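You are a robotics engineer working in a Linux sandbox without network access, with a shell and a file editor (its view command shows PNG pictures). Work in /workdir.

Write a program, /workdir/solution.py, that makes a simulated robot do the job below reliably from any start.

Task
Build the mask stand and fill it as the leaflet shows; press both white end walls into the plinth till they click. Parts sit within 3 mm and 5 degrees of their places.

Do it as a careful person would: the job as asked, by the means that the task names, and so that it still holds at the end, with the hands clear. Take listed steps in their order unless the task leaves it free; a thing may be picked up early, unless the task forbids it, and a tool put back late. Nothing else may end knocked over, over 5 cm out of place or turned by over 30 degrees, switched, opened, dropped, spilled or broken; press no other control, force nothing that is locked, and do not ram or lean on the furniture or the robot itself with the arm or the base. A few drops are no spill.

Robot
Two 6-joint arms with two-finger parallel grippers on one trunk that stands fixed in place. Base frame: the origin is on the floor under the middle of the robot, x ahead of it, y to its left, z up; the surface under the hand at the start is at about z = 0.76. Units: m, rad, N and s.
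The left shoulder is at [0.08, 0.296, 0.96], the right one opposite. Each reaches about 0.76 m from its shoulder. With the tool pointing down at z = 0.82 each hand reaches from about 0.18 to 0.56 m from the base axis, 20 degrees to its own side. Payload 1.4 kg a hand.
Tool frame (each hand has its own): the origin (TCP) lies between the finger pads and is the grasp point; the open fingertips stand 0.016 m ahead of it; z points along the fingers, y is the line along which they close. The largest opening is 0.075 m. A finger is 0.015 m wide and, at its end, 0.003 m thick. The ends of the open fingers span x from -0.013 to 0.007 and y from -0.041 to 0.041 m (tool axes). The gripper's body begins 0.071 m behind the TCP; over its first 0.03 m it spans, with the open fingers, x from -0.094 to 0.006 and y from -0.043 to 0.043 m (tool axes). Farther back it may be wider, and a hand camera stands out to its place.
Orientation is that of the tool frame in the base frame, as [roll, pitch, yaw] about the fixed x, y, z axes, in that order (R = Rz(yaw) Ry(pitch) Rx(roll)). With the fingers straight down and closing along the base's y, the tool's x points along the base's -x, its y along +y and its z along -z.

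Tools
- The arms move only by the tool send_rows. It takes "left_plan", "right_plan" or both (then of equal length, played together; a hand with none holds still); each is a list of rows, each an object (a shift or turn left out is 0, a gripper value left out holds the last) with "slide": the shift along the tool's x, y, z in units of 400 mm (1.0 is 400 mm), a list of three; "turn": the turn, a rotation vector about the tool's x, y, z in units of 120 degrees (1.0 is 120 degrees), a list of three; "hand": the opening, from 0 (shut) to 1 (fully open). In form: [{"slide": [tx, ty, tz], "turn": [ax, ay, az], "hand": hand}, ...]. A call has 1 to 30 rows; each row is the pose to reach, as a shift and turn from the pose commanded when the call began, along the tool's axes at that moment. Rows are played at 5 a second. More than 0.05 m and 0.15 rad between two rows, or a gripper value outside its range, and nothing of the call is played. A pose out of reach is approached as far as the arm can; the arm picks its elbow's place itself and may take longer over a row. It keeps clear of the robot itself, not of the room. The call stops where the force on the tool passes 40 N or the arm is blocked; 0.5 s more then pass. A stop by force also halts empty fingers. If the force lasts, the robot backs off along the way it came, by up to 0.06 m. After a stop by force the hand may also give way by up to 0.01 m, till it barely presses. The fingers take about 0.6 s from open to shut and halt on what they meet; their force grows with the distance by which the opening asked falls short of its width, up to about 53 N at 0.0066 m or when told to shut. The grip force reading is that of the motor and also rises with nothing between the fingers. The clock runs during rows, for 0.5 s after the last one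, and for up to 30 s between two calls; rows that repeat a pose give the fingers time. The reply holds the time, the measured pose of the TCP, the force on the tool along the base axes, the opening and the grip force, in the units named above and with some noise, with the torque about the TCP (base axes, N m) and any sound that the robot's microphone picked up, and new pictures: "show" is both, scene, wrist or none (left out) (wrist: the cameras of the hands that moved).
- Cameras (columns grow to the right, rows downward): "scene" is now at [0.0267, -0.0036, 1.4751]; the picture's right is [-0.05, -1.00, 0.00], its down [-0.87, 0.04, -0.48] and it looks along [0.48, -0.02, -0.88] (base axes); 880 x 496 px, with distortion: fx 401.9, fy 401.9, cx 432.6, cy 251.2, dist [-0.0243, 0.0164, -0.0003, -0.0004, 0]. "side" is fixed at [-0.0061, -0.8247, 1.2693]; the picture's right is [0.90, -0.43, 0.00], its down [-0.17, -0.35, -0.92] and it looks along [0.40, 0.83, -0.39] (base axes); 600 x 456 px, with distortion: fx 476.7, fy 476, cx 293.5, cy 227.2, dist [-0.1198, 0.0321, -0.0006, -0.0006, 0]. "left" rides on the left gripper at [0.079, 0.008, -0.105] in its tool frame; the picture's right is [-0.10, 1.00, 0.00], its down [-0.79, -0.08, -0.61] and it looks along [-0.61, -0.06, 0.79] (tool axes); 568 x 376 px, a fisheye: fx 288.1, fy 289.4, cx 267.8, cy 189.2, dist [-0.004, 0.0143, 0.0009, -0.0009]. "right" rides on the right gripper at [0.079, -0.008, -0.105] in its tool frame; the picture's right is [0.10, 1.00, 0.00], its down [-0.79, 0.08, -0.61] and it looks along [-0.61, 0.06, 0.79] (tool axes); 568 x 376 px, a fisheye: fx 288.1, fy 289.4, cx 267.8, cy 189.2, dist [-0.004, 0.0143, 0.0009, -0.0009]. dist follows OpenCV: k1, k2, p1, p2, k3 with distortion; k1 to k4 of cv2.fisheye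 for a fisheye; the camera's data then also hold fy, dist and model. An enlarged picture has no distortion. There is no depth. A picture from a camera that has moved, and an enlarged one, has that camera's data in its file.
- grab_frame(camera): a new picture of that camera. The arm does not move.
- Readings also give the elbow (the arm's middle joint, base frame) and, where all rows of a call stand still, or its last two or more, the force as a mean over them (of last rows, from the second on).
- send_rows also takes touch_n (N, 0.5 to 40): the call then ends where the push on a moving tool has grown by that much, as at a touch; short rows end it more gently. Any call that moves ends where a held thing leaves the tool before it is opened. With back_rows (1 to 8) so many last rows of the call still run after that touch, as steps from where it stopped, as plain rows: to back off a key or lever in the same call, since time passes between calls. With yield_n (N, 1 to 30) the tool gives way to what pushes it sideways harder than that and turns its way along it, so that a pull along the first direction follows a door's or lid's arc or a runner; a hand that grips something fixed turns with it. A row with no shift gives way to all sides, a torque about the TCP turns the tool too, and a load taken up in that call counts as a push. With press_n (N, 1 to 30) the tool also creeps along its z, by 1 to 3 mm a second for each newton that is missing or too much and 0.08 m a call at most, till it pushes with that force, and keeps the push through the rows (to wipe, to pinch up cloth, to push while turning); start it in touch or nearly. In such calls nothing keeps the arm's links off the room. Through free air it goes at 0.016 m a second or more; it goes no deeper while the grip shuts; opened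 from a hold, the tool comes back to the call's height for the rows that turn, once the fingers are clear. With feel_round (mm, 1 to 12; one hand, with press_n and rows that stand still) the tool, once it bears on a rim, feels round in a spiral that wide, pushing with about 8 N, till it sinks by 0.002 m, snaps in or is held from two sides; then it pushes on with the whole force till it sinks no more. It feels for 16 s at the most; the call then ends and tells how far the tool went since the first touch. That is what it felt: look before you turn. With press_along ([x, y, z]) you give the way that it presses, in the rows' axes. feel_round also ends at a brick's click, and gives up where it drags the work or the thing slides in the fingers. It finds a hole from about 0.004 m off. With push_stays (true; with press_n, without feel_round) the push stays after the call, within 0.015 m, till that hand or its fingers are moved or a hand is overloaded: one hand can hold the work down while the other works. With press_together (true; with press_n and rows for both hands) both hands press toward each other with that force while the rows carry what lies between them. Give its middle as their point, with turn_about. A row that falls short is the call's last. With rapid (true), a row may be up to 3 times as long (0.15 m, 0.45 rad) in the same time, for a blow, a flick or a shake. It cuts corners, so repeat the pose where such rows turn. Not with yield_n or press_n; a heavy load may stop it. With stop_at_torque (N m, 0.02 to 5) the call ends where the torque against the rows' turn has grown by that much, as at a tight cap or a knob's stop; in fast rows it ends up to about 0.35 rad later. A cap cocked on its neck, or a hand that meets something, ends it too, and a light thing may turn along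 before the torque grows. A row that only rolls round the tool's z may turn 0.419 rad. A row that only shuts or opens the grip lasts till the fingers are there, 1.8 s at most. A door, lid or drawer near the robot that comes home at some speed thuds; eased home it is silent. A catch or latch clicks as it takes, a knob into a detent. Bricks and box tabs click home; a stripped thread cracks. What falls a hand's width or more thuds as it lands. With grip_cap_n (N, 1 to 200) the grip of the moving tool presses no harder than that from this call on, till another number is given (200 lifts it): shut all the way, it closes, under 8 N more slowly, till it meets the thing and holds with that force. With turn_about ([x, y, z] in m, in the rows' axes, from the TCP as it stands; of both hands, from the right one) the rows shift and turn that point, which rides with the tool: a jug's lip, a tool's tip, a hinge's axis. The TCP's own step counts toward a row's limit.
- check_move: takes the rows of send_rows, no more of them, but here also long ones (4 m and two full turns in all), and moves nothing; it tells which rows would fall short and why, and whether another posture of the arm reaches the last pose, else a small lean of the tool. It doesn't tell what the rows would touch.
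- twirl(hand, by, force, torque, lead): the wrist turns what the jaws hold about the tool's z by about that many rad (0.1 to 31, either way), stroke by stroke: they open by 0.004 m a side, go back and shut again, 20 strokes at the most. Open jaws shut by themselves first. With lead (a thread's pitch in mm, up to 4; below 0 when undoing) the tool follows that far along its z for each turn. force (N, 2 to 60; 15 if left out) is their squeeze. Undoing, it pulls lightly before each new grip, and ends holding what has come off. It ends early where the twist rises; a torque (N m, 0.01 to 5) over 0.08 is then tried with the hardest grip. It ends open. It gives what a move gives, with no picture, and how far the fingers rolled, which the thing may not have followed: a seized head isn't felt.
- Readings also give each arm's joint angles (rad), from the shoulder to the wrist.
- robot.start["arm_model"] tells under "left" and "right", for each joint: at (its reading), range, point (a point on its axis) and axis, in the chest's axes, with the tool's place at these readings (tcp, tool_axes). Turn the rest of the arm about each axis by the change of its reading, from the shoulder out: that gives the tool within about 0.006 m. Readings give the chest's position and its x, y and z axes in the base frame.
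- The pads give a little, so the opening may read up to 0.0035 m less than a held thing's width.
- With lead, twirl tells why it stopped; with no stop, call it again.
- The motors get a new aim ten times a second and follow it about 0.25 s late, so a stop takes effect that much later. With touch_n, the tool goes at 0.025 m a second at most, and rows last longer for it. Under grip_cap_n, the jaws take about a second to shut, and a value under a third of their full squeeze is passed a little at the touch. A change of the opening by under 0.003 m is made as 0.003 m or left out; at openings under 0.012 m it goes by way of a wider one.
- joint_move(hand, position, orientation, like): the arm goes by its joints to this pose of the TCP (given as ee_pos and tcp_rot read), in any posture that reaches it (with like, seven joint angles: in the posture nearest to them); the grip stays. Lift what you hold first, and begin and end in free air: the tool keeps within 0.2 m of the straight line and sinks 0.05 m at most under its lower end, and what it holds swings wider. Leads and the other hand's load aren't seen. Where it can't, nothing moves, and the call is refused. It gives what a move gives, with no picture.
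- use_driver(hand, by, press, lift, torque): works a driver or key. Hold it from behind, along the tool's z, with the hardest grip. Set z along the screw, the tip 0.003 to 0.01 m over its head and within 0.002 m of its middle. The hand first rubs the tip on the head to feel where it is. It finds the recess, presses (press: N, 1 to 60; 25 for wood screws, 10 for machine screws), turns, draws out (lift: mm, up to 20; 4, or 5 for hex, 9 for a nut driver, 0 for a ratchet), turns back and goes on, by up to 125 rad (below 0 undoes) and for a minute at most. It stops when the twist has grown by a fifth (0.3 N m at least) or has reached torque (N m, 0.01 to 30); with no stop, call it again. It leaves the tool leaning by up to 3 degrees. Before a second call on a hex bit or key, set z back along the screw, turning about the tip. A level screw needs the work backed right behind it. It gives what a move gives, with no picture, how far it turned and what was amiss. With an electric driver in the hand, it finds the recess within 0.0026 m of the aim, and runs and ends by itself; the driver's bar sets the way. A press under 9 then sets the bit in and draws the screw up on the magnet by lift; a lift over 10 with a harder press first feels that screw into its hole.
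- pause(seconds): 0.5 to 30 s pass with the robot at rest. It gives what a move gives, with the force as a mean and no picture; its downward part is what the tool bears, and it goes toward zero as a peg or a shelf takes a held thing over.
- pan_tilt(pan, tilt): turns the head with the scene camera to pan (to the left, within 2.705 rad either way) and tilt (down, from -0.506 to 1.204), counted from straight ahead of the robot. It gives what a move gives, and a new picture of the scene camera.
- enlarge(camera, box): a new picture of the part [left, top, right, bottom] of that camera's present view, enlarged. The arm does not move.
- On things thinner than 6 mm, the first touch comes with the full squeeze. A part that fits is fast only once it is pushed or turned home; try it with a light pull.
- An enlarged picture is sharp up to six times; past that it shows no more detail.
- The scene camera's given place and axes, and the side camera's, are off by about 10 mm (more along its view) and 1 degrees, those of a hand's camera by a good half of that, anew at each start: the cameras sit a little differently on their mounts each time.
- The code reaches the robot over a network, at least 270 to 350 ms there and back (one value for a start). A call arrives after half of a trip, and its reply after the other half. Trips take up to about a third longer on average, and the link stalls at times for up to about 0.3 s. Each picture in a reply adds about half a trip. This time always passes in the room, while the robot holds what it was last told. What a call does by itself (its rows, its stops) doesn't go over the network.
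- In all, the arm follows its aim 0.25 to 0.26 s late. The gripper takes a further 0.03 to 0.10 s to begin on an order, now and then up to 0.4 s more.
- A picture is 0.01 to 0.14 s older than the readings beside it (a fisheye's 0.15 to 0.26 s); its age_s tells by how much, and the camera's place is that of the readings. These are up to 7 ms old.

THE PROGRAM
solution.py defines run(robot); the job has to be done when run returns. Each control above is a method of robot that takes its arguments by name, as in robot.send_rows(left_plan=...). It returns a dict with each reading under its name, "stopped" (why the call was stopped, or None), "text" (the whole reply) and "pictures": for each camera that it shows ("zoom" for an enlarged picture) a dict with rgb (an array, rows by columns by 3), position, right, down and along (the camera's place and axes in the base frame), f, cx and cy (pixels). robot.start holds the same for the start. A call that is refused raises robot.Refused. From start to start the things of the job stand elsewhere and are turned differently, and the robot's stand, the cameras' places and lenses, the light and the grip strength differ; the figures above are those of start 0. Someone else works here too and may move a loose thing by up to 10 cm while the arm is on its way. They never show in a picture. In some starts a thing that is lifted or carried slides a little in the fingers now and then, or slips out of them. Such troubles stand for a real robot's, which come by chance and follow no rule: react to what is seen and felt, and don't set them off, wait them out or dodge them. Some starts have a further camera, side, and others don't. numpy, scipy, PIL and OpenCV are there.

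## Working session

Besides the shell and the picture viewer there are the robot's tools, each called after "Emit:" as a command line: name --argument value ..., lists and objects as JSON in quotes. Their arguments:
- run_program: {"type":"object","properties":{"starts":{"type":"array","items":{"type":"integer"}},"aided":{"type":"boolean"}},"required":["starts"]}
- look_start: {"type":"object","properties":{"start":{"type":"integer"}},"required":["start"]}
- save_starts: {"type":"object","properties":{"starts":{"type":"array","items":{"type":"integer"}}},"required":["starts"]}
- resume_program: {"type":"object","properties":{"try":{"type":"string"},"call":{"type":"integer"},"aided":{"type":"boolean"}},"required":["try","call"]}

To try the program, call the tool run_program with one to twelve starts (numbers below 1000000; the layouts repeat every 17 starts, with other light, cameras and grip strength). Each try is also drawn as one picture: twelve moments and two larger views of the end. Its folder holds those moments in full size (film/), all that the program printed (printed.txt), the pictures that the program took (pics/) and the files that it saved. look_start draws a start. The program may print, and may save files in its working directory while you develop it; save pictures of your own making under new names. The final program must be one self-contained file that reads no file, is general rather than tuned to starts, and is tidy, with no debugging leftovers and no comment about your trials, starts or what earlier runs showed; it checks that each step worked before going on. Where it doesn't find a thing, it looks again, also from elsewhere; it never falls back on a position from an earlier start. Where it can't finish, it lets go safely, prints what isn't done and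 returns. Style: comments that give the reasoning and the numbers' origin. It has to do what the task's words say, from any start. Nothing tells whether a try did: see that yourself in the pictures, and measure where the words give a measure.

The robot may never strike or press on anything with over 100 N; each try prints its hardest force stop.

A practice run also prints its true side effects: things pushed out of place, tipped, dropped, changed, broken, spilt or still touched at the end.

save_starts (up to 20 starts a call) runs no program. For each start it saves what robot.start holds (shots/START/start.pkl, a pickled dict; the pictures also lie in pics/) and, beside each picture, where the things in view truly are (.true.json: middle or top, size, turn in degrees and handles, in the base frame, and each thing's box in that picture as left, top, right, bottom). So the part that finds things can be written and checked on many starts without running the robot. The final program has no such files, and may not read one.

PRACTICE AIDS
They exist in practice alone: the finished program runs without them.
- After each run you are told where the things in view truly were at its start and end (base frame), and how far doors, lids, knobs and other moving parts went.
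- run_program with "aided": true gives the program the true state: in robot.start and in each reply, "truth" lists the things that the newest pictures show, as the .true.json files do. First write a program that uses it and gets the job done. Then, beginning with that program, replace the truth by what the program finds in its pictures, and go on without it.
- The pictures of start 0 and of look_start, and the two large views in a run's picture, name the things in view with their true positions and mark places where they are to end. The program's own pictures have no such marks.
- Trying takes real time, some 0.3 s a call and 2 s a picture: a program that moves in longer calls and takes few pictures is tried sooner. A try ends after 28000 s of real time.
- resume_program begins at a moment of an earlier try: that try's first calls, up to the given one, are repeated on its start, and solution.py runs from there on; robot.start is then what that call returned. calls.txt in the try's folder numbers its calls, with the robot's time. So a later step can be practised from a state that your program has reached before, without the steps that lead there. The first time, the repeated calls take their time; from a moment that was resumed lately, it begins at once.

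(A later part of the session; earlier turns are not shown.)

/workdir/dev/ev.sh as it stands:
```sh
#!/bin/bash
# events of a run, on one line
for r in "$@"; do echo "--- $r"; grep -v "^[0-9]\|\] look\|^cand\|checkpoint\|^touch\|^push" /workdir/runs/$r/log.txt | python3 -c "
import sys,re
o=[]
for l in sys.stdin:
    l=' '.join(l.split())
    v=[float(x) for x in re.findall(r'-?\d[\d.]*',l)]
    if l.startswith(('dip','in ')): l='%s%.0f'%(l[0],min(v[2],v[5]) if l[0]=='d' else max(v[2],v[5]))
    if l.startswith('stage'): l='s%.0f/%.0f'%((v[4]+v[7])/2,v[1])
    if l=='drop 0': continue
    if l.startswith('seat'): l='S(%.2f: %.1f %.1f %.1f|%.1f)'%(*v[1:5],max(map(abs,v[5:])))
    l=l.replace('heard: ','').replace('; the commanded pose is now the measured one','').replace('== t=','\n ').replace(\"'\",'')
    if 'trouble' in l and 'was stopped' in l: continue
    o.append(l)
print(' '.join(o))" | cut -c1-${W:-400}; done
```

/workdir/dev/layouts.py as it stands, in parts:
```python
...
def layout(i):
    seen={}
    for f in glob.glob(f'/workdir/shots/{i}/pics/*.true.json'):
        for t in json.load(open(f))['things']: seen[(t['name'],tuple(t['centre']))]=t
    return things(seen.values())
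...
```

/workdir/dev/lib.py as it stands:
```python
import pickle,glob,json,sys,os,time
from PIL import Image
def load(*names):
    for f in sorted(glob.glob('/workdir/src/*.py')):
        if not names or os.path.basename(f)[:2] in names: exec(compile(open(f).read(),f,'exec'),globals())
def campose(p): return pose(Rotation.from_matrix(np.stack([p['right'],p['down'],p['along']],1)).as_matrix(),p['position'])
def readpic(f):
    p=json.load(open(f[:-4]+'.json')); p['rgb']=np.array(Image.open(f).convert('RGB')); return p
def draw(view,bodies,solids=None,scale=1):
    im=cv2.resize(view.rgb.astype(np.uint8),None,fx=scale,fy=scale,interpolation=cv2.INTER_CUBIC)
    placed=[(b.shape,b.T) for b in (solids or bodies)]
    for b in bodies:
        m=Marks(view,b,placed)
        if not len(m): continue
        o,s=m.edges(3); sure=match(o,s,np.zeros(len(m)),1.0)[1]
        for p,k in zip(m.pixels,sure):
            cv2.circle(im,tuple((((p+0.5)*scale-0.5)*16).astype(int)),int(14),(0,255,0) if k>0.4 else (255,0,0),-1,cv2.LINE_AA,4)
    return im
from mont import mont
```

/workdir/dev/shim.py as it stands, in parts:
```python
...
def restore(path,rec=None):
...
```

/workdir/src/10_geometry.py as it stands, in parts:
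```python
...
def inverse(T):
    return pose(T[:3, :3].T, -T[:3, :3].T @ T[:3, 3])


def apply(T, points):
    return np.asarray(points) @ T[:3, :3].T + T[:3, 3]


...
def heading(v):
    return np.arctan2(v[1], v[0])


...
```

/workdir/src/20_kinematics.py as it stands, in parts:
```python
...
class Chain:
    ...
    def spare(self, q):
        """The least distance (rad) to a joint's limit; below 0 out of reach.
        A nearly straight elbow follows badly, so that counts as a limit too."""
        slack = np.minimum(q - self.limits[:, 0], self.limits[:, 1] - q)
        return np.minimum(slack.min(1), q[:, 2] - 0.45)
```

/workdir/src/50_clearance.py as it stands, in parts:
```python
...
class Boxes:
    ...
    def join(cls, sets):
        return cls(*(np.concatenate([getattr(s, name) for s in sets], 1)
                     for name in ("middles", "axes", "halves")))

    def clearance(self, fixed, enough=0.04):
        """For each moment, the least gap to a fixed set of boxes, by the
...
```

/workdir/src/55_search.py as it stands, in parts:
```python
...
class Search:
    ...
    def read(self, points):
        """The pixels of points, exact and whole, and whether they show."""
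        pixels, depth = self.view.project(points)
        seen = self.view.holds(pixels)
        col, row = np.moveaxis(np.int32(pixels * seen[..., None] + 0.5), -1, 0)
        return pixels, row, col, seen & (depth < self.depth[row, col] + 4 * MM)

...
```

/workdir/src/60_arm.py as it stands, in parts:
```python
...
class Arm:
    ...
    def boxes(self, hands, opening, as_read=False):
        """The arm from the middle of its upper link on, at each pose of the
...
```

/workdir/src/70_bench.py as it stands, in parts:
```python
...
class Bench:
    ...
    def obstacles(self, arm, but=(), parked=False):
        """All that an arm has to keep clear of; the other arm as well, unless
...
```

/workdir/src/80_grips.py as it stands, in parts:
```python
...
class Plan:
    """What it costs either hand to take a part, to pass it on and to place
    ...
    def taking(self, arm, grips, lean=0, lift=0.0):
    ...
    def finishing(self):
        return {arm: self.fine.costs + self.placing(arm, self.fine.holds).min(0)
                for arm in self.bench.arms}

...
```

```bash
cd /workdir; cat src/35_parts.py | sed -n 1,51p | grep -n -i -A6 "BUNDLE"; cat > dev/t71.py <<'E'
"""all tip_up strokes of recent runs: slope, spot, overhang, outcome"""
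import glob,re,sys,numpy as np
num=lambda l:[float(x) for x in re.findall(r'-?\d[\d.]*',l)]
rows=[]
for d in sorted(glob.glob('/workdir/runs/0[4-9]*')):
    try: L=open(d+'/log.txt').read().split('\n')
    except: continue
    n=int(d.split('start')[1]); cur=None; out=[]
    for l in L:
        if l.startswith('stroker'):
            if cur is None or 'end' in cur: 
                if cur: cur['next']='lying'; out.append(cur)
                cur={}
            cur['arm']=l.split()[1][0]; cur['slope']=num(l)[-1]; cur['rise']=rise
        elif l.startswith('lying'): rise=num(l)[-1]
        elif cur is not None and l.startswith('end '): cur['end']=num(l)
        elif cur is not None and l.startswith('short'): cur.setdefault('short',[]).append(num(l))
        elif cur is not None and l.startswith('plan') and 'end' in cur: cur['next']='ok'; out.append(cur); cur=None
    for c in out:
        if 'short' in c:
            s=c['short'][-1]; f=c['short'][0]
            print(d[-12:].strip('s/'),'L%d'%(n%17),c['arm'],'rise %.2f slope %2.0f'%(c['rise'],c['slope']),'first %.0f'%f[0],'over %.1f %.1f mid %.1f'%(s[1],s[4],(s[1]+s[4])/2),'tip',np.round(s[7:]),c['next'])
        elif n%17!=15 and np.linalg.norm(c['end'])>25: print(d[-12:].strip('s/'),'L%d'%(n%17),c['arm'],'rise %.2f slope %2.0f'%(c['rise'],c['slope']),'SLIP')
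E
python3 dev/t71.py | tail -75
```

```text
3:def bundle_shape(long, high):
4:    """A bundle has a 32 mm paper band round its middle, and white hems that
5-    take up 7.5 % of its faces along the top and the foot."""
6-    prints = []
7-    for side in (-1, 1):
8-        prints.append([(-13, 16 * side, high), (13, 16 * side, high), Z])
9-        for x in (-16, 16):
10-            prints.append([(x, 16 * side, 4), (x, 16 * side, high - 4), X * x / 16])
--
31:BUNDLES = {"blue": bundle_shape(175, 92), "yellow": bundle_shape(150, 85)}
32-# The parts board has its origin in the middle of its top. Its wooden blocks
33-# are the panels' rack and the holders for the walls and the rail.
34-BOARD_THICK = 10.5
35-BOARD = Shape([block(310, 680, -BOARD_THICK, 0)])
36-BLOCKS = Shape(
37-    [(x0, x1, y - 8, y + 8, 0, 16) for y in (175, 300)
041_start73 L5 l rise 0.00 slope -0 first 16 over 14.0 14.1 mid 14.0 tip [-8.  3. 95.] ok
041_start83 L15 l rise 0.23 slope -0 first 10 over 9.6 13.9 mid 11.8 tip [-3.  1. 88.] lying
041_start84 L16 l rise -0.01 slope -0 first 15 over 12.9 13.0 mid 13.0 tip [-4. -2. 92.] ok
043_start100 L15 l rise 0.35 slope -0 first 18 over 12.8 16.1 mid 14.5 tip [-6. -2. 87.] ok
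043_start90 L5 l rise -0.02 slope -0 SLIP
043_start90 L5 l rise 0.00 slope -0 first 9 over 12.8 13.7 mid 13.2 tip [ 8. -1. 95.] ok
043_start97 L12 l rise 0.20 slope -1 SLIP
043_start97 L12 l rise 0.01 slope -1 first 18 over 11.9 12.2 mid 12.1 tip [-3. -1. 89.] ok
045_start115 L13 l rise 0.36 slope -0 first 24 over 11.9 12.5 mid 12.2 tip [-12.   2.  92.] ok
045_start117 L15 l rise 0.36 slope -0 first 24 over 12.3 13.6 mid 12.9 tip [-14.  -1.  86.] ok
045_start134 L15 l rise 0.36 slope -0 first 13 over 14.2 14.7 mid 14.5 tip [-1. -2. 85.] ok
053_start141 L5 l rise 0.00 slope -0 SLIP
053_start141 L5 l rise 0.01 slope -0 first 13 over 13.1 14.0 mid 13.6 tip [-1. -0. 93.] ok
053_start148 L12 l rise 0.20 slope -1 SLIP
053_start148 L12 l rise 0.00 slope -1 first 21 over 13.2 13.4 mid 13.3 tip [-6. -2. 89.] ok
053_start149 L13 l rise 0.36 slope -0 first 24 over 11.9 12.2 mid 12.1 tip [-11.   2.  93.] ok
053_start152 L16 l rise 0.01 slope -0 first 20 over 12.3 12.7 mid 12.5 tip [-7.  2. 92.] ok
054_start158 L5 l rise 0.00 slope 35 first 15 over 12.2 13.3 mid 12.7 tip [-3. -4. 92.] ok
054_start169 L16 l rise 0.01 slope 28 first 13 over 13.7 19.4 mid 16.5 tip [ -1. -42.  93.] lying
054_start169 L16 l rise 0.01 slope 24 first 14 over 12.3 12.3 mid 12.3 tip [  1. -19.  93.] ok
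055_start170 L0 l rise 0.01 slope 22 first 15 over 13.7 13.8 mid 13.7 tip [ 3. 21. 94.] ok
055_start170 L0 l rise 0.01 slope 21 first 14 over 13.6 13.8 mid 13.7 tip [-3. 20. 90.] ok
055_start175 L5 l rise 0.01 slope 34 first 20 over 11.1 12.3 mid 11.7 tip [-8. -7. 92.] ok
055_start182 L12 l rise 0.21 slope 23 first 16 over 14.3 19.4 mid 16.8 tip [-5. 41. 88.] lying
055_start182 L12 l rise 0.16 slope 25 SLIP
055_start182 L12 l rise 0.01 slope 33 first 20 over 12.7 19.0 mid 15.9 tip [-6. 40. 89.] lying
055_start182 L12 l rise 0.01 slope 38 first 19 over 11.9 20.7 mid 16.3 tip [-5. 41. 89.] lying
055_start182 L12 l rise 0.01 slope 44 SLIP
055_start182 L12 l rise 0.01 slope 33 first 20 over 12.6 20.8 mid 16.7 tip [-8. 40. 88.] ok
055_start182 L12 r rise 0.00 slope 43 first 22 over 14.0 21.6 mid 17.8 tip [-11. -39.  87.] lying
055_start182 L12 l rise 0.00 slope 40 first 13 over 13.4 19.9 mid 16.6 tip [ 2. 40. 88.] lying
055_start182 L12 r rise 0.00 slope 42 first 21 over 14.0 24.5 mid 19.3 tip [-11. -42.  88.] lying
055_start182 L12 l rise 0.01 slope 42 first 15 over 12.1 24.6 mid 18.3 tip [-0. 41. 90.] lying
055_start182 L12 l rise 0.01 slope 41 SLIP
055_start182 L12 l rise 0.01 slope 33 SLIP
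055_start182 L12 l rise 0.01 slope 32 first 23 over 14.0 19.3 mid 16.6 tip [-11.  37.  88.] lying
055_start182 L12 r rise 0.01 slope 42 SLIP
055_start182 L12 l rise 0.01 slope 33 first 24 over 13.4 19.6 mid 16.5 tip [-11.  37.  88.] lying
055_start182 L12 r rise 0.01 slope 42 SLIP
055_start182 L12 l rise 0.01 slope 33 first 23 over 13.1 19.2 mid 16.1 tip [-11.  38.  89.] lying
055_start182 L12 l rise 0.01 slope 34 first 22 over 13.9 18.2 mid 16.0 tip [-8. 40. 88.] lying
055_start182 L12 l rise 0.01 slope 36 first 17 over 12.8 23.3 mid 18.0 tip [-4. 39. 87.] lying
055_start182 L12 l rise 0.01 slope 41 SLIP
055_start182 L12 l rise 0.01 slope 31 first 19 over 11.7 21.1 mid 16.4 tip [-4. 39. 90.] lying
055_start182 L12 l rise 0.01 slope 40 first 7 over 21.3 21.7 mid 21.5 tip [  7. -37.  91.] lying
055_start182 L12 l rise 0.01 slope 34 first 17 over 12.4 24.3 mid 18.3 tip [-4. 38. 88.] lying
055_start182 L12 l rise 0.01 slope 33 first 26 over 15.6 16.3 mid 16.0 tip [-15.  37.  88.] ok
055_start183 L13 l rise 0.37 slope 11 first 21 over 13.4 13.5 mid 13.5 tip [-11.   3.  94.] ok
055_start186 L16 l rise 0.01 slope 25 first 15 over 14.2 18.1 mid 16.2 tip [ -1. -50.  94.] lying
055_start186 L16 l rise 0.01 slope 22 first 13 over 13.2 13.3 mid 13.2 tip [  0. -23.  92.] ok
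```

```bash
cd /workdir; W=1100 dev/ev.sh 055_start202 | sed -n 3,5p; ls runs/055_start202/ | head -30 | tr '\n' ' '; grep -n "" runs/055_start202/log.txt | sed -n 60,110p | cut -c1-170 | grep -v cand
```

```text
 72 [left wall] lying [ 1.62 126.69 -9.52 4.5 -23.26 -11.77] [0.93 0.01 0.37] stroker left 3.6 [ 0.6 -0.37 -0.71] [ 0.35 0.92 -0.18] slope 30 lying [ 3.98 125.8 -11.14 4.44 -24.2 -11.3 ] [0.92 0. 0.39] stroker left 3.2 [ 0.6 -0.37 -0.71] [ 0.35 0.92 -0.18] slope 29 start [-3.29 -1.11 -5.2 ] [ 0.92 -0.02 0.39] stroker left 3.3 [ 0.6 -0.37 -0.71] [ 0.35 0.92 -0.18] slope 29 start [-0.5 0.45 2.38] [ 0.92 -0.02 0.39] stroker left 3.4 [ 0.6 -0.37 -0.71] [ 0.35 0.92 -0.18] slope 29 start [ 1.73 -2.42 6.35] [ 0.92 -0.02 0.39] start [-1.84 1.85 -3.58] end [-25.12 8.83 -46.98] 
 130 [left wall] lying [ 0.86 126.36 -11.01 3.09 -23.62 -10.02] [0.99 0.02 0.14] stroker left 17.2 [ 0.74 -0.02 -0.67] [-0.03 -1. -0. ] slope 50 lying [ 1.47 126.06 -11.32 1.95 -23.92 -8.52] [0.99 0.01 0.14] stroker left 16.3 [ 0.74 -0.02 -0.67] [-0.03 -1. -0. ] slope 49 start [-1.41 3.43 1.78] [ 0.99 -0.02 0.14] stroker left 16.3 [ 0.74 -0.02 -0.67] [-0.03 -1. -0. ] slope 49 start [2.83 0.62 3.9 ] [ 0.99 -0.02 0.13] stroker left 17.3 [ 0.74 -0.02 -0.67] [-0.03 -1. -0. ] slope 50 start [-0.62 -0.34 -3.29] [ 0.99 -0.02 0.13] start [ 6.53 -1.04 17.79] end [-26.62 7.3 -51.56] 
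 192 [left wall] lying [ -0.82 126.12 -10.82 0.64 -23.87 -11.77] [1. 0.01 0.02] stroker left 33.4 [ 0.78 -0.02 -0.63] [-0.03 -1. -0. ] slope 59 lying [ -0.09 125.84 -10.87 0.54 -24.16 -11.2 ] [1. 0. 0.02] stroker left 32.4 [ 0.78 -0.02 -0.63] [-0.03 -1. -0. ] slope 59 start [2.71 2.6 6.98] [ 1. -0.02 0.02] stroker left 32.6 [ 0.78 -0.02 -0.63] [-0.03 -1. -0. ] slope 59 start [1.9 1.07 3.15] [ 1. -0.02 0.02] stroker left 32.6 [ 0.78 -0.02 -0.63] [-0.03 -1. -0. ] slope 59 start [-0.98 0.76 -2.91] [ 1. -0.02 0.02] start [ 4.89 -0.4 16.66] end [-26.07 7.07 -51.53] 
calls.txt cp_014.pkl cp_035.pkl cp_057.pkl cp_079.pkl cp_098.pkl cp_1016.pkl cp_1038.pkl cp_1060.pkl cp_1067.pkl cp_1086.pkl cp_1108.pkl cp_1130.pkl cp_1152.pkl cp_1174.pkl cp_1196.pkl cp_120.pkl cp_1203.pkl cp_1222.pkl cp_1241.pkl cp_1263.pkl cp_1285.pkl cp_1307.pkl cp_1324.pkl cp_1345.pkl cp_1367.pkl cp_1389.pkl cp_1411.pkl cp_142.pkl cp_1433.pkl 60:stroker left 3.6 [ 0.6  -0.37 -0.71] [ 0.35  0.92 -0.18] slope 30
61:19 l f q [ 0.19  1.09  0.82  0.44  1.31 -1.58] move [  986  1204 -1007  -625   478  -118] err [  1  -1  20 -17   4   3] sag [  0   0 -11   7  -3   1] [-0.9 0.2 -4.7 | 
62:21 l 550 0.92 0 0.19055 1.09075 0.82459 0.43984 1.31192 -1.57895 0.36018 0.73191 0.57843 0.73457 0.91084 -0.14193 -0.38759 0.17048 -0.20158 0.66646 -0.71777 0.86810
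63:  [21] look l d[-1.5 -3.9 -0.1 | -0.7 1.3 -1.1] all:550/0.92 yellowb:361/0.93 views 193/0.87 357/0.95  0.4s
64:lying [  3.98 125.8  -11.14   4.44 -24.2  -11.3 ] [0.92 0.   0.39]
65:stroker left 3.2 [ 0.6  -0.37 -0.71] [ 0.35  0.92 -0.18] slope 29
66:22 l f q [ 0.21  1.24  0.67  0.44  1.34 -1.56] move [  16  138 -157   -7   33   13] err [ 1  8 -1  4  0  3] sag [ -1  -4 -11   6  -2   0] [-1.5 -0.8 -5.6 | 0.0 0.6 0.0
67:24 l 458 0.90 0 0.20829 1.23705 0.66654 0.43664 1.34494 -1.56322 0.35061 0.72184 0.59667 0.74821 0.91768 -0.13765 -0.37272 0.16014 -0.18691 0.67823 -0.71068 0.83838
68:  [24] look l d[-2.2 -0.5 0.8 | -0.1 -0.2 -0.1] all:458/0.90 yellowb:306/0.89 views 152/0.86 306/0.92  0.3s
69:start [-3.29 -1.11 -5.2 ] [ 0.92 -0.02  0.39]
70:stroker left 3.3 [ 0.6  -0.37 -0.71] [ 0.35  0.92 -0.18] slope 29
71:25 l f q [ 0.21  1.24  0.63  0.45  1.35 -1.56] move [ -2  14 -45  25   2  -3] err [  0  -7  10 -10  -1   2] sag [ -1   0 -15  10  -2  -1] [0.5 -0.2 2.4 | -0.2 -0.4 0.0
72:27 l 482 0.90 0 0.20611 1.24368 0.63197 0.45161 1.34550 -1.56398 0.34996 0.71349 0.60700 0.75101 0.91836 -0.13350 -0.37255 0.16149 -0.18478 0.68783 -0.70196 0.84611
73:  [27] look l d[-1.0 0.5 0.2 | -0.0 0.0 0.1] all:482/0.90 yellowb:325/0.89 views 167/0.84 315/0.94  0.3s
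74:start [-0.5   0.45  2.38] [ 0.92 -0.02  0.39]
75:stroker left 3.4 [ 0.6  -0.37 -0.71] [ 0.35  0.92 -0.18] slope 29
76:28 l f q [ 0.21  1.27  0.58  0.48  1.34 -1.57] move [  1  19 -34  22   1  -3] err [  1   3 -18  11  -3   0] sag [-2 -2 -7  5  0 -1] [0.8 -1.6 3.7 | -0.2 -0.2 -0.2] 
77:30 l 487 0.90 0 0.20812 1.26596 0.58012 0.48472 1.34332 -1.56678 0.35454 0.71475 0.60286 0.75059 0.91659 -0.13823 -0.37517 0.16018 -0.18482 0.68559 -0.70414 0.84766
78:  [30] look l d[-1.7 0.8 0.2 | 0.0 0.0 -0.0] all:487/0.90 yellowb:333/0.89 views 172/0.85 315/0.93  0.3s
79:start [ 1.73 -2.42  6.35] [ 0.92 -0.02  0.39]
80:31 l c q [ 0.21  1.33  0.54  0.46  1.35 -1.57] move [   4  139 -217   80    7    4] err [  -2  -74  172 -108    1   -8] sag [-2 -2 -7  5  0 -1] [-1.8 1.9 -3.5 | 0.2 -0
81:start [-1.84  1.85 -3.58]
82:33 l c q [ 0.24  0.91  1.28  0.29  1.37 -1.54] move [  31 -432  753 -175   16   41] err [-5 10 -7  7  2 -8] sag [-2 -2 -7  5  0 -1] [0.7 3.5 -3.9 | 0.4 0.3 0.0] 
83:end [-25.12   8.83 -46.98]
84:34 l c q [ 0.23  0.91  1.25  0.32  1.37 -1.54] move [ -1  -5 -32  37  -1  -1] err [ 0  5  2 -3  1  1] sag [-2 -2 -7  5  0 -1] [-0.5 0.4 -3.1 | 0.1 0.2 0.1] 
85:35 l c q [ 0.22  0.79  1.34  0.35  1.36 -1.55] move [ -15 -125  101   23  -10  -14] err [ 0 10 -8  7  2  1] sag [-2 -2 -7  5  0 -1] [-0.0 0.6 -4.0 | 0.2 0.5 0.1] 
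86:checkpoint 035 call 35
87:== t=130 ['left wall']
88:37 l f q [-0.79 -0.11  1.81  1.07  0.86 -1.46] move [-1014  -906   473   708  -507    88] err [ 1  0 -5  7  1  0] sag [-2 -1 -5  2 -1 -1] [-0.4 -0.5 1.0 | -0.0 0.1 0.0
95:lying [  0.86 126.36 -11.01   3.09 -23.62 -10.02] [0.99 0.02 0.14]
96:stroker left 17.2 [ 0.74 -0.02 -0.67] [-0.03 -1.   -0.  ] slope 50
97:41 l f q [0.17 1.15 0.86 0.25 1.68 1.66] move [ 969 1264 -946 -821  824 3122] err [-1  3 -7  1 -2 -3] sag [-2 -3 -2  1  0  0] [1.0 -0.1 0.9 | -0.0 -0.2 -0.2] 
98:43 l 632 0.95 0 0.17407 1.15460 0.86017 0.24711 1.67736 1.65711 -0.01852 -0.66883 0.74319 0.75556 -0.99976 0.02091 -0.00610 0.14521 -0.01146 -0.74312 -0.66906 0.84956
99:  [43] look l d[5.1 -12.2 1.4 | 0.7 0.2 0.7] all:632/0.95 yellowb:413/0.96 views 249/0.95 383/0.95  0.4s
100:lying [  1.47 126.06 -11.32   1.95 -23.92  -8.52] [0.99 0.01 0.14]
101:stroker left 16.3 [ 0.74 -0.02 -0.67] [-0.03 -1.   -0.  ] slope 49
102:44 l f q [0.15 1.3  0.69 0.28 1.65 1.64] move [ -24  149 -178   26  -32  -14] err [-1 -7  5  3  0  0] sag [-1  0 -4  0  0  0] [-0.5 0.8 1.7 | -0.0 0.1 0.1] 
103:46 l 536 0.94 0 0.14886 1.29696 0.68736 0.27614 1.64536 1.64366 -0.02513 -0.67021 0.74175 0.77034 -0.99968 0.01599 -0.01943 0.15663 0.00116 -0.74200 -0.67040 0.82201
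104:  [46] look l d[-0.8 1.9 -0.0 | -0.1 0.0 0.0] all:536/0.94 yellowb:333/0.98 views 190/0.97 346/0.92  0.4s
105:start [-1.41  3.43  1.78] [ 0.99 -0.02  0.14]
106:stroker left 16.3 [ 0.74 -0.02 -0.67] [-0.03 -1.   -0.  ] slope 49
107:47 l f q [0.15 1.32 0.65 0.28 1.65 1.65] move [  5  19 -31  10   3   1] err [ 0  3 -4 -2  1  2] sag [-1 -1 -2  1  0 -1] [0.8 -0.0 0.3 | -0.1 -0.2 0.1] 
108:49 l 487 0.95 0 0.15432 1.31905 0.65232 0.28435 1.64995 1.64675 -0.02848 -0.66140 0.74949 0.77090 -0.99958 0.01430 -0.02536 0.15404 0.00606 -0.74990 -0.66153 0.82208
109:  [49] look l d[-1.7 0.9 1.6 | -0.3 -0.4 -0.2] all:487/0.95 yellowb:327/0.97 views 185/0.96 302/0.95  0.4s
110:start [2.83 0.62 3.9 ] [ 0.99 -0.02  0.13]
```

```bash
cd /workdir; cat src/80_grips.py
```

```text
# ------------------------------------------------------------------- grips

REACH_MARGIN = 0.09  # rad; the sag and the tremor need about half of it
WALL_TILT = 11 * DEG  # a wall goes into its slot leaning towards the robot
# A finger seen from the side, in millimetres along the tool's x and z.
FINGER_SIDE = np.vstack([np.linspace(a, b, 20) for a, b in pairwise(
    [(7, 0, -12), (7, 0, 16), (-4, 0, 16), (-13, 0, 7), (-20, 0, -12)])]) * MM

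# Ways to hold a part: the hand's poses in the part's frame and what each of
# them costs, the part's width between the fingers, and the most play that
# these can have on either side.
Grips = namedtuple("Grips", "holds costs width play")


def face_grips(shape, edges, depths, pitch, slants):
    """Grips on a part's two faces over some of its edges (0 is the top, 180
    the foot), so many millimetres deep and apart. The hand may slant within
    the part's plane."""
    holds, costs = [], []
    for edge in edges:
        frame = at(*shape.middle) @ spin(X, edge * DEG)
        _, long, high = abs(frame[:3, :3]) @ shape.size / 2 / MM
        end = (round(long) - 15) // pitch * pitch
        for y, depth, slant, side in product(range(-end, end + 1, pitch), depths,
                                             slants, (-90, 90)):
            if depth < 2 * high - 20:
                holds.append(frame @ at(0, y * MM, (high - depth) * MM)
                             @ spin(X, slant * DEG) @ spin(Z, side * DEG) @ DOWN)
                costs.append((slant / 45) ** 2 + (y / 60) ** 2 + ((depth - 18) / 25) ** 2)
    holds, costs = np.array(holds), np.array(costs)
    hand = Boxes.riding(holds, np.vstack([HAND_BODY, HAND_CAMERA]))
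    clear = hand.clearance(Boxes.riding(at(), shape.bounds), 0.01) > 5 * MM
    return Grips(holds[clear], costs[clear], shape.size[0], 0.012)


def flat_grips(part):
    """Pinches on the edges of a part that lies flat, with the fingertips 1 mm
    above its underside: across its height, or with one finger in a notch."""
    shape, thick = part.shape, part.shape.size[0]
    down = -np.sign(part.T[2, 0]) * X
    # Each pinch: its spots (y, z in mm), its axis, width and play, and the way
    # along z to the floor of its notch, which the finger stops 2 mm short of.
    pinches = [([(y, shape.middle[2] / MM) for y in range(-75, 76, 15)],
                Z, shape.size[2], 0.008, 0)]
    if shape is RAIL:
        pinches.append(([(-111.8, 9), (111.8, 9)], Y, 12.4 * MM, 5 * MM, 1))
    if shape is WALL:
        pinches.append(([(-31.3, 122), (31.3, 122)], Y, 49.4 * MM, 4 * MM, -1))
    for spots, axis, width, play, inward in pinches:
        holds, costs = [], []
        for (y, z), side, slant in product(spots, (-1, 1), range(-60, 61, 2)):
            R = np.c_[np.cross(side * axis, down), side * axis, down] @ turn(Y * slant * DEG)
            finger = FINGER_SIDE @ R.T
            depths = finger @ down
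            touching = finger[depths > depths.max() - thick]
            aside = (inward * (touching[:, 2] * inward).max() * Z if inward
                     else touching[:, 1].mean() * Y)
            holds.append(pose(R, np.array([0, y, z]) * MM - aside
                              + down * (thick / 2 - MM - depths.max())))
            # A thin part swings in the fingers unless it is held near its middle.
            costs.append((slant / 45) ** 2 + abs(y) * MM / (5 * thick))
        if width < Arm.WIDEST:
            yield Grips(np.array(holds), np.array(costs), width,
                        min(play, (Arm.WIDEST - width) / 2))


def awkwardness(arm, hands, opening, obstacles, least_gap=1.5 * MM, margin=REACH_MARGIN):
    """A cost for each pose of the hand, which grows as it nears the arm's
    limits or an obstacle, and is infinite where it comes too near."""
    spare = arm.spare(hands)
    cost = np.full(len(hands), np.inf)
    can = np.flatnonzero(spare > margin)
    for some in np.array_split(can, len(can) // 200 + 1):
        if len(some):
            room = arm.boxes(hands[some], opening).clearance(obstacles, 0.02) / MM
            tight = np.where(room > 1, 4 / np.maximum(room, 1), 5 - room)
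            cost[some] = np.where(room * MM > least_gap, 0.07 / spare[some] + tight, np.inf)
    return cost


def roomiest_opening(hand, width, obstacles, play=0.012):
    """The opening at which the fingers keep farthest both from the part
    between them and from all round it. (Under 12 mm they open wider first.)"""
    plays = np.minimum(np.array([4, 6, 8, 10, 12]) * MM, play)
    openings = np.clip(width + 2 * plays, 0.014, Arm.WIDEST)
    rooms = [Boxes.riding(hand, finger_boxes(opening)).clearance(obstacles)[0]
             for opening in openings]
    return openings[np.argmax(np.minimum(plays, rooms))]


def way_out(arm, hand, opening, obstacles, far):
    """A pose from which the fingers can come in straight, and to which they
    can leave: back along the tool, straight up, or something in between. At
    the end of the arm's reach, a shorter way has to do."""
    for share in (1, 0.7, 0.45):
        ends = [shifted(hand, share * far * unit(up * Z - (1 - up) * hand[:3, 2]))
                for up in (0, 0.35, 0.7, 1)]
        costs = [awkwardness(arm, np.array(line(hand, end, 0.01, 1)), opening,
                             obstacles, -1, 0.04).sum() for end in ends]
        if min(costs) < np.inf:
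            break
    return ends[np.argmin(costs)]


def leaning(holds, degrees):
    """The same grips with the hand leaning across the part's plane."""
    closings = spin(Y, degrees * DEG) @ holds
    closings[..., :3, 3] = holds[..., :3, 3]
    return closings


def tipped(part, degrees):
    """The pose of a standing part once it is tipped onto an edge of its foot."""
    return part.T @ turned_about(np.sign(degrees) * part.shape.high[0] * X, Y, degrees * DEG)


class Plan:
    """What it costs either hand to take a part, to pass it on and to place
    it. Where one hand takes it well and the other places it well, or where
    it has to be taken by its edges, it goes from hand to hand."""

    HANDOVER = 2.0  # about what a grip at a slant of 60 degrees costs

    def __init__(self, bench, part, failures=0):
        self.bench, self.part, self.failures = bench, part, failures
        self.obstacles = {arm: bench.obstacles(arm, [part], parked=True) for arm in bench.arms}
        # Where the hand doesn't fit between the walls, a panel may be let go a
        # little early: it is deep in its grooves by then, and slides home.
        self.places = list(product([part.place] + [part.place @ HALF_TURN] * part.either_way,
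                                   (0, 0.015, 0.03) if part in bench.panels else (0,)))
        self.fine = face_grips(part.shape, [0], (-1, 4, 12, 22, 35), 15, range(-70, 71, 10))
        self.coarse = face_grips(part.shape, [0], (12, 22, 35), 30, range(-60, 61, 20))
        self.between = face_grips(part.shape, (0, 90, 180, 270), [22], 30, range(-40, 41, 20))

    def summed(self, arm, stops, **limits):
        """Half the awkwardness of each grip over some stops of the hand."""
        costs = np.zeros(len(stops[0][0]))
        for hands, opening in stops:
            can = np.isfinite(costs)
            if can.any():
                costs[can] += awkwardness(arm, hands[can], opening,
                                          self.obstacles[arm], **limits) / 2
        return costs

    def placing(self, arm, holds, **limits):
        """The cost of each grip for each way that the part may be placed."""
        part = self.part
        midway = (at(z=part.entry) @ spin(Y, -WALL_TILT) if part in self.bench.walls
                  else at(z=part.entry / 2))
        return np.array([drop / 0.025 + self.summed(arm, [
            (self.bench.plinth.T @ stop @ place @ holds, part.shape.size[0] + 0.006)
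            for stop in (at(z=drop), midway, at(z=part.entry + 0.02))], **limits)
            for place, drop in self.places])

    def taking(self, arm, grips, lean=0, lift=0.0):
        hands = at(z=lift) @ self.part.T @ leaning(grips.holds, lean)
        # Inside the stand the fingers have little room to open.
        play = min(grips.play, 0.004 if self.bench.on_plinth(self.part) else 0.008)
        lifted = at(z=lift + 0.025) @ tipped(self.part, lean) @ grips.holds
        costs = self.summed(arm, [(hands, grips.width + 2 * play), (lifted, grips.width)],
                            least_gap=-MM if lift else 1.5 * MM)
        if lean:
            # The more the hand leans, the deeper the far finger has to get hold.
            room = self.part.shape.high[1:] - abs(grips.holds[:, 1:3, 3])
            costs[(room < np.array([25, 0.85 * abs(lean)]) * MM).any(1)] = np.inf
        # After failures, chance has a say, so that the same grip isn't tried for ever.
        return costs + (lean / 15) ** 2 + self.bench.rng.random(len(hands)) * self.failures / 2

    @cached_property
    def finishing(self):
        return {arm: self.fine.costs + self.placing(arm, self.fine.holds).min(0)
                for arm in self.bench.arms}

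    def passing(self, hold, width, options):
        """The cost of going on by each of the other hand's options (grips and
        their costs), next to a hand that holds the part so."""
        holds, costs = options
        there = Boxes.riding(hold, hand_boxes(width + 0.016))
        room = np.minimum(*(Boxes.riding(holds @ at(z=-back), hand_boxes(
            self.fine.width + 0.024)).clearance(there) for back in (0, 0.05)))
        return self.HANDOVER + costs + np.where(room > 0.015, 0.01 / room.clip(0.015), np.inf)

    @cached_property
    def options(self):
        """For each arm, grips in which it may be handed the part, and the cost
        from there on: first those to hand it back from, then those to place it."""
        last, options = {}, {}
        for arm, costs in self.finishing.items():
            best = np.argsort(costs)[:120]
            last[arm] = self.fine.holds[best], costs[best]
        for arm, (holds, costs) in last.items():
            back = [self.passing(hold, self.fine.width, last[self.bench.other(arm)]).min()
                    for hold in self.between.holds] + self.between.costs / 2
            options[arm] = np.vstack([self.between.holds, holds]), np.r_[back, costs]
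        return options

    def first_grip(self):
        """The arm that is to take the part, the set of grips, the one to use
        and the lean of the hand as it comes. A bundle is free to rock, so a
        hand that has to lean to reach it can tip it into line."""
        part, bench = self.part, self.bench
        stands = part.T[2, 2] > 0.7
        leans = (0, -12, 12, -24, 24, -36, 36) if part in bench.bundles else (0,)
        least, choice = np.inf, None
        for arm, lean in product(bench.arms if stands else [], leans[:3]):
            costs = self.finishing[arm] + self.taking(arm, self.fine, lean)
            if costs.min() < least:
                least, choice = costs.min(), (arm, self.fine, self.fine.holds[costs.argmin()], lean)
        for grips, arm, lean in product([self.coarse] if stands else flat_grips(part),
                                        bench.arms if least > self.HANDOVER + 1 else [], leans):
            # The floor has to be touched, so clearance is judged a bit above.
            costs = self.taking(arm, grips, lean, 0 if stands else 0.006)
            costs += grips.costs * (0.2 if stands else 0.5)
            for k in np.argsort(costs):
                if costs[k] + self.HANDOVER + 1 >= least:
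                    break
                cost = costs[k] + self.passing(grips.holds[k], grips.width,
                                               self.options[bench.other(arm)]).min()
                if cost < least:
                    least, choice = cost, (arm, grips, grips.holds[k], lean)
        print("plan", part.name, "%.1f" % least)
        if not choice:
            raise Trouble(f"no hand can take the {part.name} to its place")
        return choice

    def meeting(self, giver):
        """The other hand's grip, and a pose of the part in the free space over
        the board at which both arms have reach to spare and keep apart; or None."""
        bench, part, taker = self.bench, self.part, self.bench.other(giver)
        holds = self.options[taker][0]
        costs = self.passing(giver.grip, giver.width, self.options[taker])
        poses = np.tile(np.eye(4), (30000, 1, 1))
        poses[:, :3, :3] = Rotation.random(len(poses), random_state=bench.rng).as_matrix()
        poses[:, :3, 3] = bench.rng.uniform((0.3, -0.15, 0.98), (0.5, 0.15, 1.1), (len(poses), 3))
        poses = poses @ at(*-part.shape.middle)
        for k in np.argsort(costs)[:min(12, np.isfinite(costs).sum())]:
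            hands = [(arm, poses @ grip @ at(z=-back)) for back in (0, 0.065)
                     for arm, grip in ((giver, giver.grip), (taker, holds[k]))]
            spare = np.min([arm.spare(T) for arm, T in hands], 0)
            # Hands that point down keep the board in their cameras' view.
            ease = np.where(spare > 0.2, 0.3 / spare.clip(0.2), np.inf) + sum(
                T[:, 2, 2] for _, T in hands[:2])
            for n in np.argsort(ease)[:min(400, np.isfinite(ease).sum())]:
                boxes = [arm.boxes(T[n], 0.05) for arm, T in hands]
                boxes.append(Boxes.riding(poses[n], part.shape.bounds))
                if (Boxes.join(boxes).clearance(self.obstacles[giver])[0] > 0.03
                        and taker.gap_to([T[n] for _, T in hands[1::2]],
                                         giver, hands[0][1][n], 0.05) > 0.012):
                    return holds[k], poses[n]
        return None
```

```bash
cd /workdir; cat > dev/ev.sh <<'E'
#!/bin/bash
# events of a run, on one line
for r in "$@"; do echo "--- $r"; grep -v "^[0-9]\|\] look\|^cand\|checkpoint\|^touch\|^push" /workdir/runs/$r/log.txt | python3 -c "
import sys,re
o=[]
for l in sys.stdin:
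    l=' '.join(l.split())
    v=[float(x) for x in re.findall(r'-?\d[\d.]*',l)]
    if l.startswith(('dip','in ')): l='%s%.0f'%(l[0],min(v[2],v[5]) if l[0]=='d' else max(v[2],v[5]))
    if l.startswith('stage'): l='s%.0f'%((v[4]+v[7])/2)
    if l.startswith('steer'): l='^' if max(v[2],v[5])>5 else '.'
    if l.startswith('lying'): rise=v[-1]; continue
    if l.startswith('stroker'): st='<%s r%.2f sl%.0f>'%(l[8],rise,v[-1]); continue
    if l.startswith(('start','sized','floor')): continue
    if l.startswith('end '): l=st+('SLIP' if abs(v[0])+abs(v[2])>30 else 'end')
    if l.startswith('truth'): continue
    if l.startswith('short'): l='sh%.0f(%.0f,%.0f)'%(v[0],v[1],v[4])
    if l.startswith('again'): l='P%s%s%.0f'%(l[6],l.split()[3].upper(),v[0])
    if l.startswith('handover'): l='handover'
    if l.startswith('plan'): l='plan'+l.split()[-1]
    if l=='drop 0': continue
    if l.startswith('seat'): l='S(%.1f %.1f %.1f%s)'%(*v[2:5],' !%.2f'%v[1] if v[1]<.75 else '')
    l=l.replace('heard: ','').replace('; the commanded pose is now the measured one','').replace('== t=','\n ').replace(\"'\",'')
    l=re.sub(r'^\[\d+\] (snap|pop)',r'\1',l)
    if 'trouble' in l and 'was stopped' in l: continue
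    o.append(l)
print(' '.join(o))" | cut -c1-${W:-400}; done
E
W=600 dev/ev.sh 055_start186 | sed -n 3,10p; W=300 dev/ev.sh 055_start202 | grep -v "SLIP $"
```

```text
 75 [left wall] <l r-0.06 sl0>end 
 125 [left wall] <l r0.01 sl25>end sh15(14,18) sh-1(14,18) 
 196 [left wall] <l r0.01 sl22>end sh13(13,13) sh-1(13,13) 
 263 [left wall] 
 273 [left wall] planinf trouble no hand can take the left wall to its place 
 295 [left wall] plan0.9 skid -0.26 3 d-9 . . i-8 s2 S(-0.3 0.2 1.8) 
 406 [left wall] plan3.6 skid 0.55 3 d-6 . . . . ^ ^ ^ ^ i2 d-7 . . . . ^ ^ ^ ^ i10 d-6 . . ^ ^ ^ . i3 d-5 . . . ^ ^ ^ snap . i-17 S(0.3 0.4 -0.4) PlL36 snap PrR22 
 849 [blue panel] plan1.1 d-11 i-10 s80 s51 s23 s1 S(-0.1 0.1 0.6) 
--- 055_start202

 432 [left wall] trouble the yellow bundle does not stand up 
 452 [left wall] plan3.0 skid 0.29 6 d-9 . . ^ ^ ^ ^ i2 d1 d-4 . . ^ ^ ^ ^ i3 d1 d-9 . . . . . i-8 s3 S(-0.9 0.0 2.1) 
 750 [right wall] plan1.2 skid 0.21 6 d-1 d-1 d-9 . . . . . i-8 s2 S(-0.2 0.3 1.2) snap PlL31 snap PrR25 
 997 [blue panel] plan2.2 d-8 pop i-7 snap s73 s51 s27 s0 S(0.1 0.1 0.8) 
 1121 [orange panel] plan1.4 d1 d-1 d1 d1 d-6 i-9 s73 pop s47 s19 s0 S(-0.1 0.2 0.8) 
 1327 [green panel] plan1.4 pop d-1 snap trouble the green panel has sprung a walls catch [528] stopped in row 7 (right hand): the arm was blocked (hand on something outside) PlR10 [544] stopped in row 4 (right hand): the arm was blocked (hand on something outside) PrR34 [555] stopped in row 7 (righ
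 1554 [green panel] d-7 i-7 s86 s57 s28 s0 S(0.4 0.0 0.2) snap PlL21 
 1693 [yellow bundle] trouble no hand can get at the lying yellow bundle 
 1720 [yellow bundle] plan9.6 handover handover d-11 i-11 s73 s44 s22 s5 pop S(1.4 -2.8 0.1 !0.70) S(-0.0 -0.6 0.1) S(0.3 -0.3 -0.2) 
 2371 [yellow bundle] trouble the yellow bundle does not stand up PlL35 snap PrL23 
 2833 [yellow bundle] trouble the yellow bundle does not stand up 
 3206 [yellow bundle] trouble the yellow bundle does not stand up 
 3519 [yellow bundle] trouble no hand can get at the lying yellow bundle 
 3934 [yellow bundle] trouble the yellow bundle does not stand up Not finished: the yellow bundle does not stand up. Not done: the yellow bundle is not in its place. Not done: the header rail is not in its place. # end t=3956 real=4013 calls=1462
```

```bash
cd /workdir; grep -n "checkpoint\|^plan\|== t" runs/055_start186/log.txt | sed -n 1,22p | tr '\n' ';'; cat dev/shim.py | head -120
```

```text
52:checkpoint 016 call 16;53:== t=75 ['left wall'];77:checkpoint 033 call 33;78:== t=125 ['left wall'];121:checkpoint 060 call 60;122:== t=196 ['left wall'];165:checkpoint 087 call 87;166:== t=263 ['left wall'];175:checkpoint 091 call 91;176:== t=273 ['left wall'];177:plan left wall inf;179:checkpoint 095 call 95;180:== t=295 ['left wall'];181:plan right wall 0.9;221:checkpoint 141 call 141;222:== t=406 ['left wall'];223:plan left wall 3.6;385:checkpoint 289 call 289;386:== t=849 ['blue panel'];388:plan blue panel 1.1;434:checkpoint 344 call 344;435:== t=968 ['orange panel'];"""Development harness: recorder, checkpoints, overlays."""
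import sys; sys.path.insert(0,'/workdir/dev')
import lib; lib.load()
from lib import *
import layouts
np.set_printoptions(precision=2,suppress=True,linewidth=200)
class Rec:
    def __init__(s,robot,n=0): s._r=robot; s.start=robot.start; s.Refused=robot.Refused; s.n=n; s.last=robot.start; s.truth=None
    def __getattr__(s,name):
        if name.startswith('_'): raise AttributeError(name)
        def f(**kw):
            s.n+=1; r=getattr(s._r,name)(**kw); s.last=r if 'time' in r else s.last
            if r.get('truth'): s.truth=r['truth']
            for l in r['text'].split('\n'):
                if any(w in l.lower() for w in('sound','click','thud','stopped','slid','heard')): print(f'  [{s.n}] {l[:200]}')
            return r
        return f
class P(pickle.Pickler):
    def persistent_id(s,o): return 'robot' if isinstance(o,Rec) else None
def save(bench,name):
    with open(f'cp_{name}.pkl','wb') as f: P(f).dump((bench,bench.robot.controls.n))
    print('checkpoint',name,'call',bench.robot.controls.n)
def restore(path,rec=None):
    if rec is None:
        class R: start=pickle.load(open('/workdir/shots/0/start.pkl','rb')); Refused=Exception
        rec=Rec(R())
    class U(pickle.Unpickler):
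        def persistent_load(s,i): return rec
    b,n=U(open(path,'rb')).load()
    rec.n=n
    if not hasattr(b.robot,'sounds'):
        h=b.robot.heard; b.robot.sounds=['pop']*(h['pop']>b.pops); b.robot.latched=h['snap']-h['pop']
        for w in b.walls: w.click_force=w.click_force or np.inf
    for t in [b.board,b.blocks,b.plinth,b.leaflet]+b.parts:
        w=t.name.split(); t.shape={'board':BOARD,'blocks':BLOCKS,'plinth':PLINTH,'leaflet':LEAFLET,'wall':WALL,'rail':RAIL,'panel':PANELS.get(w[0]),'bundle':BUNDLES.get(w[0])}[w[-1]]
    for t in [b.board,b.blocks,b.plinth,b.leaflet]+b.parts: t.__dict__.setdefault('refuted',[])
    b.search_order=b.panels+b.walls+b.bundles+[b.rail]
    return b
def fmt(g): return '[%s | %s]'%(' '.join('%.1f'%x for x in g[:3]/MM),' '.join('%.1f'%x for x in g[3:]/DEG))
def overlay(fit,name):
    ims=[]
    for v in dict.fromkeys(m.view for m in fit.marks):
        im=np.ascontiguousarray(v.rgb.astype(np.uint8))
        for m,s in zip(fit.marks,fit.sure):
            if m.view is v:
                for p,k in zip(m.pixels,s): cv2.circle(im,tuple((p*16).astype(int)),13,(0,255,0) if k>.4 else (255,0,0),-1,cv2.LINE_AA,4)
        ims.append(im)
    if ims:
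        h=max(i.shape[0] for i in ims); Image.fromarray(np.hstack([np.pad(i,((0,h-i.shape[0]),(0,0),(0,0))) for i in ims])).save(name+'.jpg',quality=88)
_look=Bench.look
def look(self,arm,*a,**k):
    before=arm.hand; g0=arm.grip; t=time.process_time(); fit=_look(self,arm,*a,**k); n=self.robot.controls.n
    overlay(fit,'o%03d'%n)
    with open('looks.txt','a') as lf: print(n,arm.side[0],'%d %.2f'%fit.support(),int(bool(arm.load)),*('%.5f'%x for x in np.r_[arm.q,(arm.camera.T@inverse(arm.mount))[:3].ravel()]),file=lf)
    sup=' '.join('%s:%d/%.2f'%(b.name.replace(' ','')[:7],*fit.support(b)) for b in fit.free if b.shape is not None)
    extra=''
    if arm.load and fit.H is not None:
        i=6*fit.free.index(arm.load); extra=' grip'+fmt(gap(g0,arm.grip))+' sd'+fmt(np.sqrt(np.diag(np.linalg.inv(fit.H)))[i:i+6])
    sup+=' views '+' '.join('%d/%.2f'%fit.support(arm.load,v) for v in fit.views)
    print(f'  [{n}] look {arm.side[0]} d{fmt(gap(before,arm.hand))} all:%d/%.2f'%fit.support(),sup,extra,'%.1fs'%(time.process_time()-t))
    return fit
Bench.look=look
_shows=Fit.shows
def shows(fit,thing,*a):
    if sys._getframe(1).f_code.co_name=='size_up':
        rec=sys._getframe(1).f_locals['bench'].robot.controls; overlay(fit,'u%03d'%rec.n)
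        for t in rec.truth or []:
            if t['name'].startswith(thing.name.split()[0]) and 'bundle' in t['name']: print('truth',t['tilt'],t['centre'],'mine %.1f'%np.degrees(np.arccos(thing.T[2,2])),apply(thing.T,thing.shape.middle)/MM)
    return _shows(fit,thing,*a)
Fit.shows=shows
def traced(name):
    real=getattr(Arm,name)
    def f(self,q,*a,**k):
        q0=self.q.copy()
        try: return real(self,q,*a,**k)
        finally:
            e=gap(self.chain.forward(q[-1])[0],self.chain.forward(self.q)[0])
            with open('trace.txt','a') as t: print(self.robot.controls.n,self.side[0],name[0]+('' if k.get('free',True) else '!'),'q',self.q,'move',((q[-1]-q0)*1e3).round().astype(int),'err',((self.q-q[-1])*1e3).round().astype(int),'sag',(self.sag*1e3).round().astype(int),fmt(e),('foot '+fmt(np.r_[self.load.T[:3,3]*1,0,0,0])) if self.load else '',file=t)
    setattr(Arm,name,f)
traced('follow'); traced('creep')
def from_truth(b,start):
    L=layouts.layout(start%17)
    b.board.T=L['board']; b.blocks.local=np.eye(4); b.plinth.T=L['plinth']; b.walls[0].T=L['wall 1']; b.walls[1].T=L['wall 2']; b.rail.T=L['rail']
    for p in b.panels+b.bundles: p.T=L[p.name]
    b.leaflet.T=L['board']@at(*{0:(.255,-.06),5:(.245,-.02),12:(.245,-.04),13:(.25,.013),15:(.24,-.036),16:(.25,-.08)}.get(start%17,(.25,-.06)),-.0105)@spin(Y,LEAFLET_LEAN)
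def start_no(): return int(os.getcwd().split('start')[-1].split('_')[0])
def boot(robot):
    robot=Rec(robot); b=Bench(robot); from_truth(b,start_no()); b.leaflet.T=None
    for a in b.arms: b.park(a)
    v=b.head_view(apply(b.board.T,[[-.16,-.36,0],[-.16,.36,0],[.3,.4,.1],[.3,-.4,0]]))
    Fit([v],b.things,b.things,[b.head],[Prior(b.head,b.head.T,10,1)],200); f=Fit([v],b.things,b.things,[b.head],[Prior(b.head,b.head.T,2,.3)],50); overlay(f,'head')
    for a,y in ((b.left,.08),(b.right,-.1)):
        H=shifted(b.plinth.T@spin(Y,-25*DEG)@DOWN,[-.08,y,.19]); b.travel(a,H,.075)
        v=b.hand_view(a); m=a.mount; print('mount',b.calibrate_mount(a,v),fmt(gap(m,a.mount)))
        b.look(a,[b.plinth])
        if a is b.left: b.park(a)
    return b
def brief(n=3000):
    """keep the console short; everything goes to log.txt"""
    import builtins; f=open('log.txt','w'); real=builtins.print
    def p(*a,**k):
        real(*a,file=f,flush=True)
        if a and str(a[0]).startswith(('#','Not ')): real(*[str(x)[:90] for x in a])
    builtins.print=p
def begin(robot):
    """fresh boot, or the checkpoint named in dev/resume.txt when resumed"""
    brief()
    if robot.start['time']==0: return boot(robot)
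    return restore('/workdir/runs/'+open('/workdir/dev/resume.txt').read().strip(),Rec(robot))
def full(robot):
    """the real run(), logged; a resumed try goes on from the checkpoint in dev/resume.txt"""
    brief(); rec=Rec(robot); real=lib.survey; t0=time.time()
    def survey(b):
        save(b,'%03d'%rec.n); print('== t=%.0f'%rec.last['time'],[p.name for p in b.parts if not p.carrier][:1]); real(b)
    lib.survey=survey
    if robot.start['time']>0:
        b=restore('/workdir/runs/'+open('/workdir/dev/resume.txt').read().strip(),rec); b.panels[1].mouth=.106; lib.Bench.__init__=lambda s,r:s.__dict__.update(b.__dict__); lib.get_ready=lambda b:None
    try: lib.run(rec)
    finally: print('# end t=%.0f real=%.0f calls=%d'%(rec.last['time'],time.time()-t0,rec.n))
_follow=Bench.follow_load
```

```bash
cd /workdir/dev; cat > t72.py <<'E'
from shim import *
b=restore('/workdir/runs/055_start186/cp_091.pkl')
L=layouts.layout(16); off=b.board.T@inverse(L['board'])
for t in b.things: print(t.name,apply(t.T,t.shape.middle)/MM,'%.2f'%t.T[2,2], '%.0f'%(heading(t.T[:3,1])/DEG))
p=b.walls[0]; plan=Plan(b,p)
for arm in b.arms:
    f=plan.finishing[arm]; t=plan.taking(arm,plan.fine); print(arm.side,f.min(),np.isfinite(f).sum(),t.min(),np.isfinite(t).sum())
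    H=b.plinth.T@p.place@plan.fine.holds
    print(' spare',arm.spare(H).max(),'clear',arm.boxes(H,.02).clearance(plan.obstacles[arm],.02).max())
E
python3 t72.py; sed -n 165,180p ../runs/055_start186/log.txt | cut -c1-150;  sed -n 221,226p ../runs/055_start186/log.txt | cut -c1-150
```

```text
board [361.24  92.03 765.24] 1.00 91
blocks [355.25 111.96 778.5 ] 1.00 91
plinth [320.9  81.1 781.5] 1.00 91
leaflet [687.58  42.11 894.64] 0.91 87
left wall [ 303.38 -186.89  835.52] 1.00 1
right wall [301.99 -99.33 835.5 ] 1.00 1
blue panel [352.17 328.7  805.51] 1.00 91
orange panel [297.06 328.02 799.5 ] 1.00 91
green panel [244.46 328.8  793.37] 0.99 91
yellow bundle [416.14 328.32 813.  ] 1.00 91
blue bundle [510.1  411.81 816.51] 1.00 91
header rail [ 560.29 -137.18  766.5 ] 0.01 82
left 0.5245766074287576 382 inf 0
 spare 0.9476779255746631 clear 0.02
right inf 0 0.2811966713416137 206
 spare 0.7276079120848056 clear 0.02
checkpoint 087 call 87
== t=263 ['left wall']
89 l f q [-0.69 -0.08  1.81  1.02  0.91 -1.33] move [ -581  -586   384    63  -993 -2736] err [ 1 -6  9 -7  6  1] sag [ 0 -3 -2  1 -2  0] [-1.0 -0.0 -
cand blue bundle 89 0.94 73 0.67 [509.35 411.78 770.51] 1.00
cand blue bundle 63 0.33 1 0.57 [435.92 393.98 782.71] 0.64
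cand blue bundle 63 0.30 1 0.60 [433.85 409.13 785.87] 0.30
cand blue bundle 39 0.23 -7 0.47 [482.85 316.86 786.6 ] -0.00
cand blue bundle 56 0.23 -13 0.37 [464.11 394.62 786.77] -0.01
cand leaflet 133 0.86 129 0.64 [624.93  45.85 760.04] 0.91
cand leaflet 128 0.70 79 0.83 [681.31  57.23 760.01] 0.91
checkpoint 091 call 91
== t=273 ['left wall']
plan left wall inf
trouble no hand can take the left wall to its place
checkpoint 095 call 95
== t=295 ['left wall']
checkpoint 141 call 141
== t=406 ['left wall']
plan left wall 3.6
144 l f q [1.24 1.08 0.54 1.19 2.38 1.1 ] move [ 1928  1167 -1311   186  1472  2428] err [ -1  -8  44 -18  -3  -1] sag [  0   1 -11   9   0   1] [-0.6
146 l 874 0.85 0 1.23998 1.07818 0.53679 1.18763 2.37996 1.10240 -0.64313 -0.00847 0.76571 0.32353 0.02845 0.99898 0.03494 -0.17732 -0.76523 0.04425 -
  [146] look l d[6.3 2.8 -6.1 | 1.3 -0.5 -0.2] all:874/0.85 leftwal:492/0.90 views 780/0.86 94/0.76  0.4s
```

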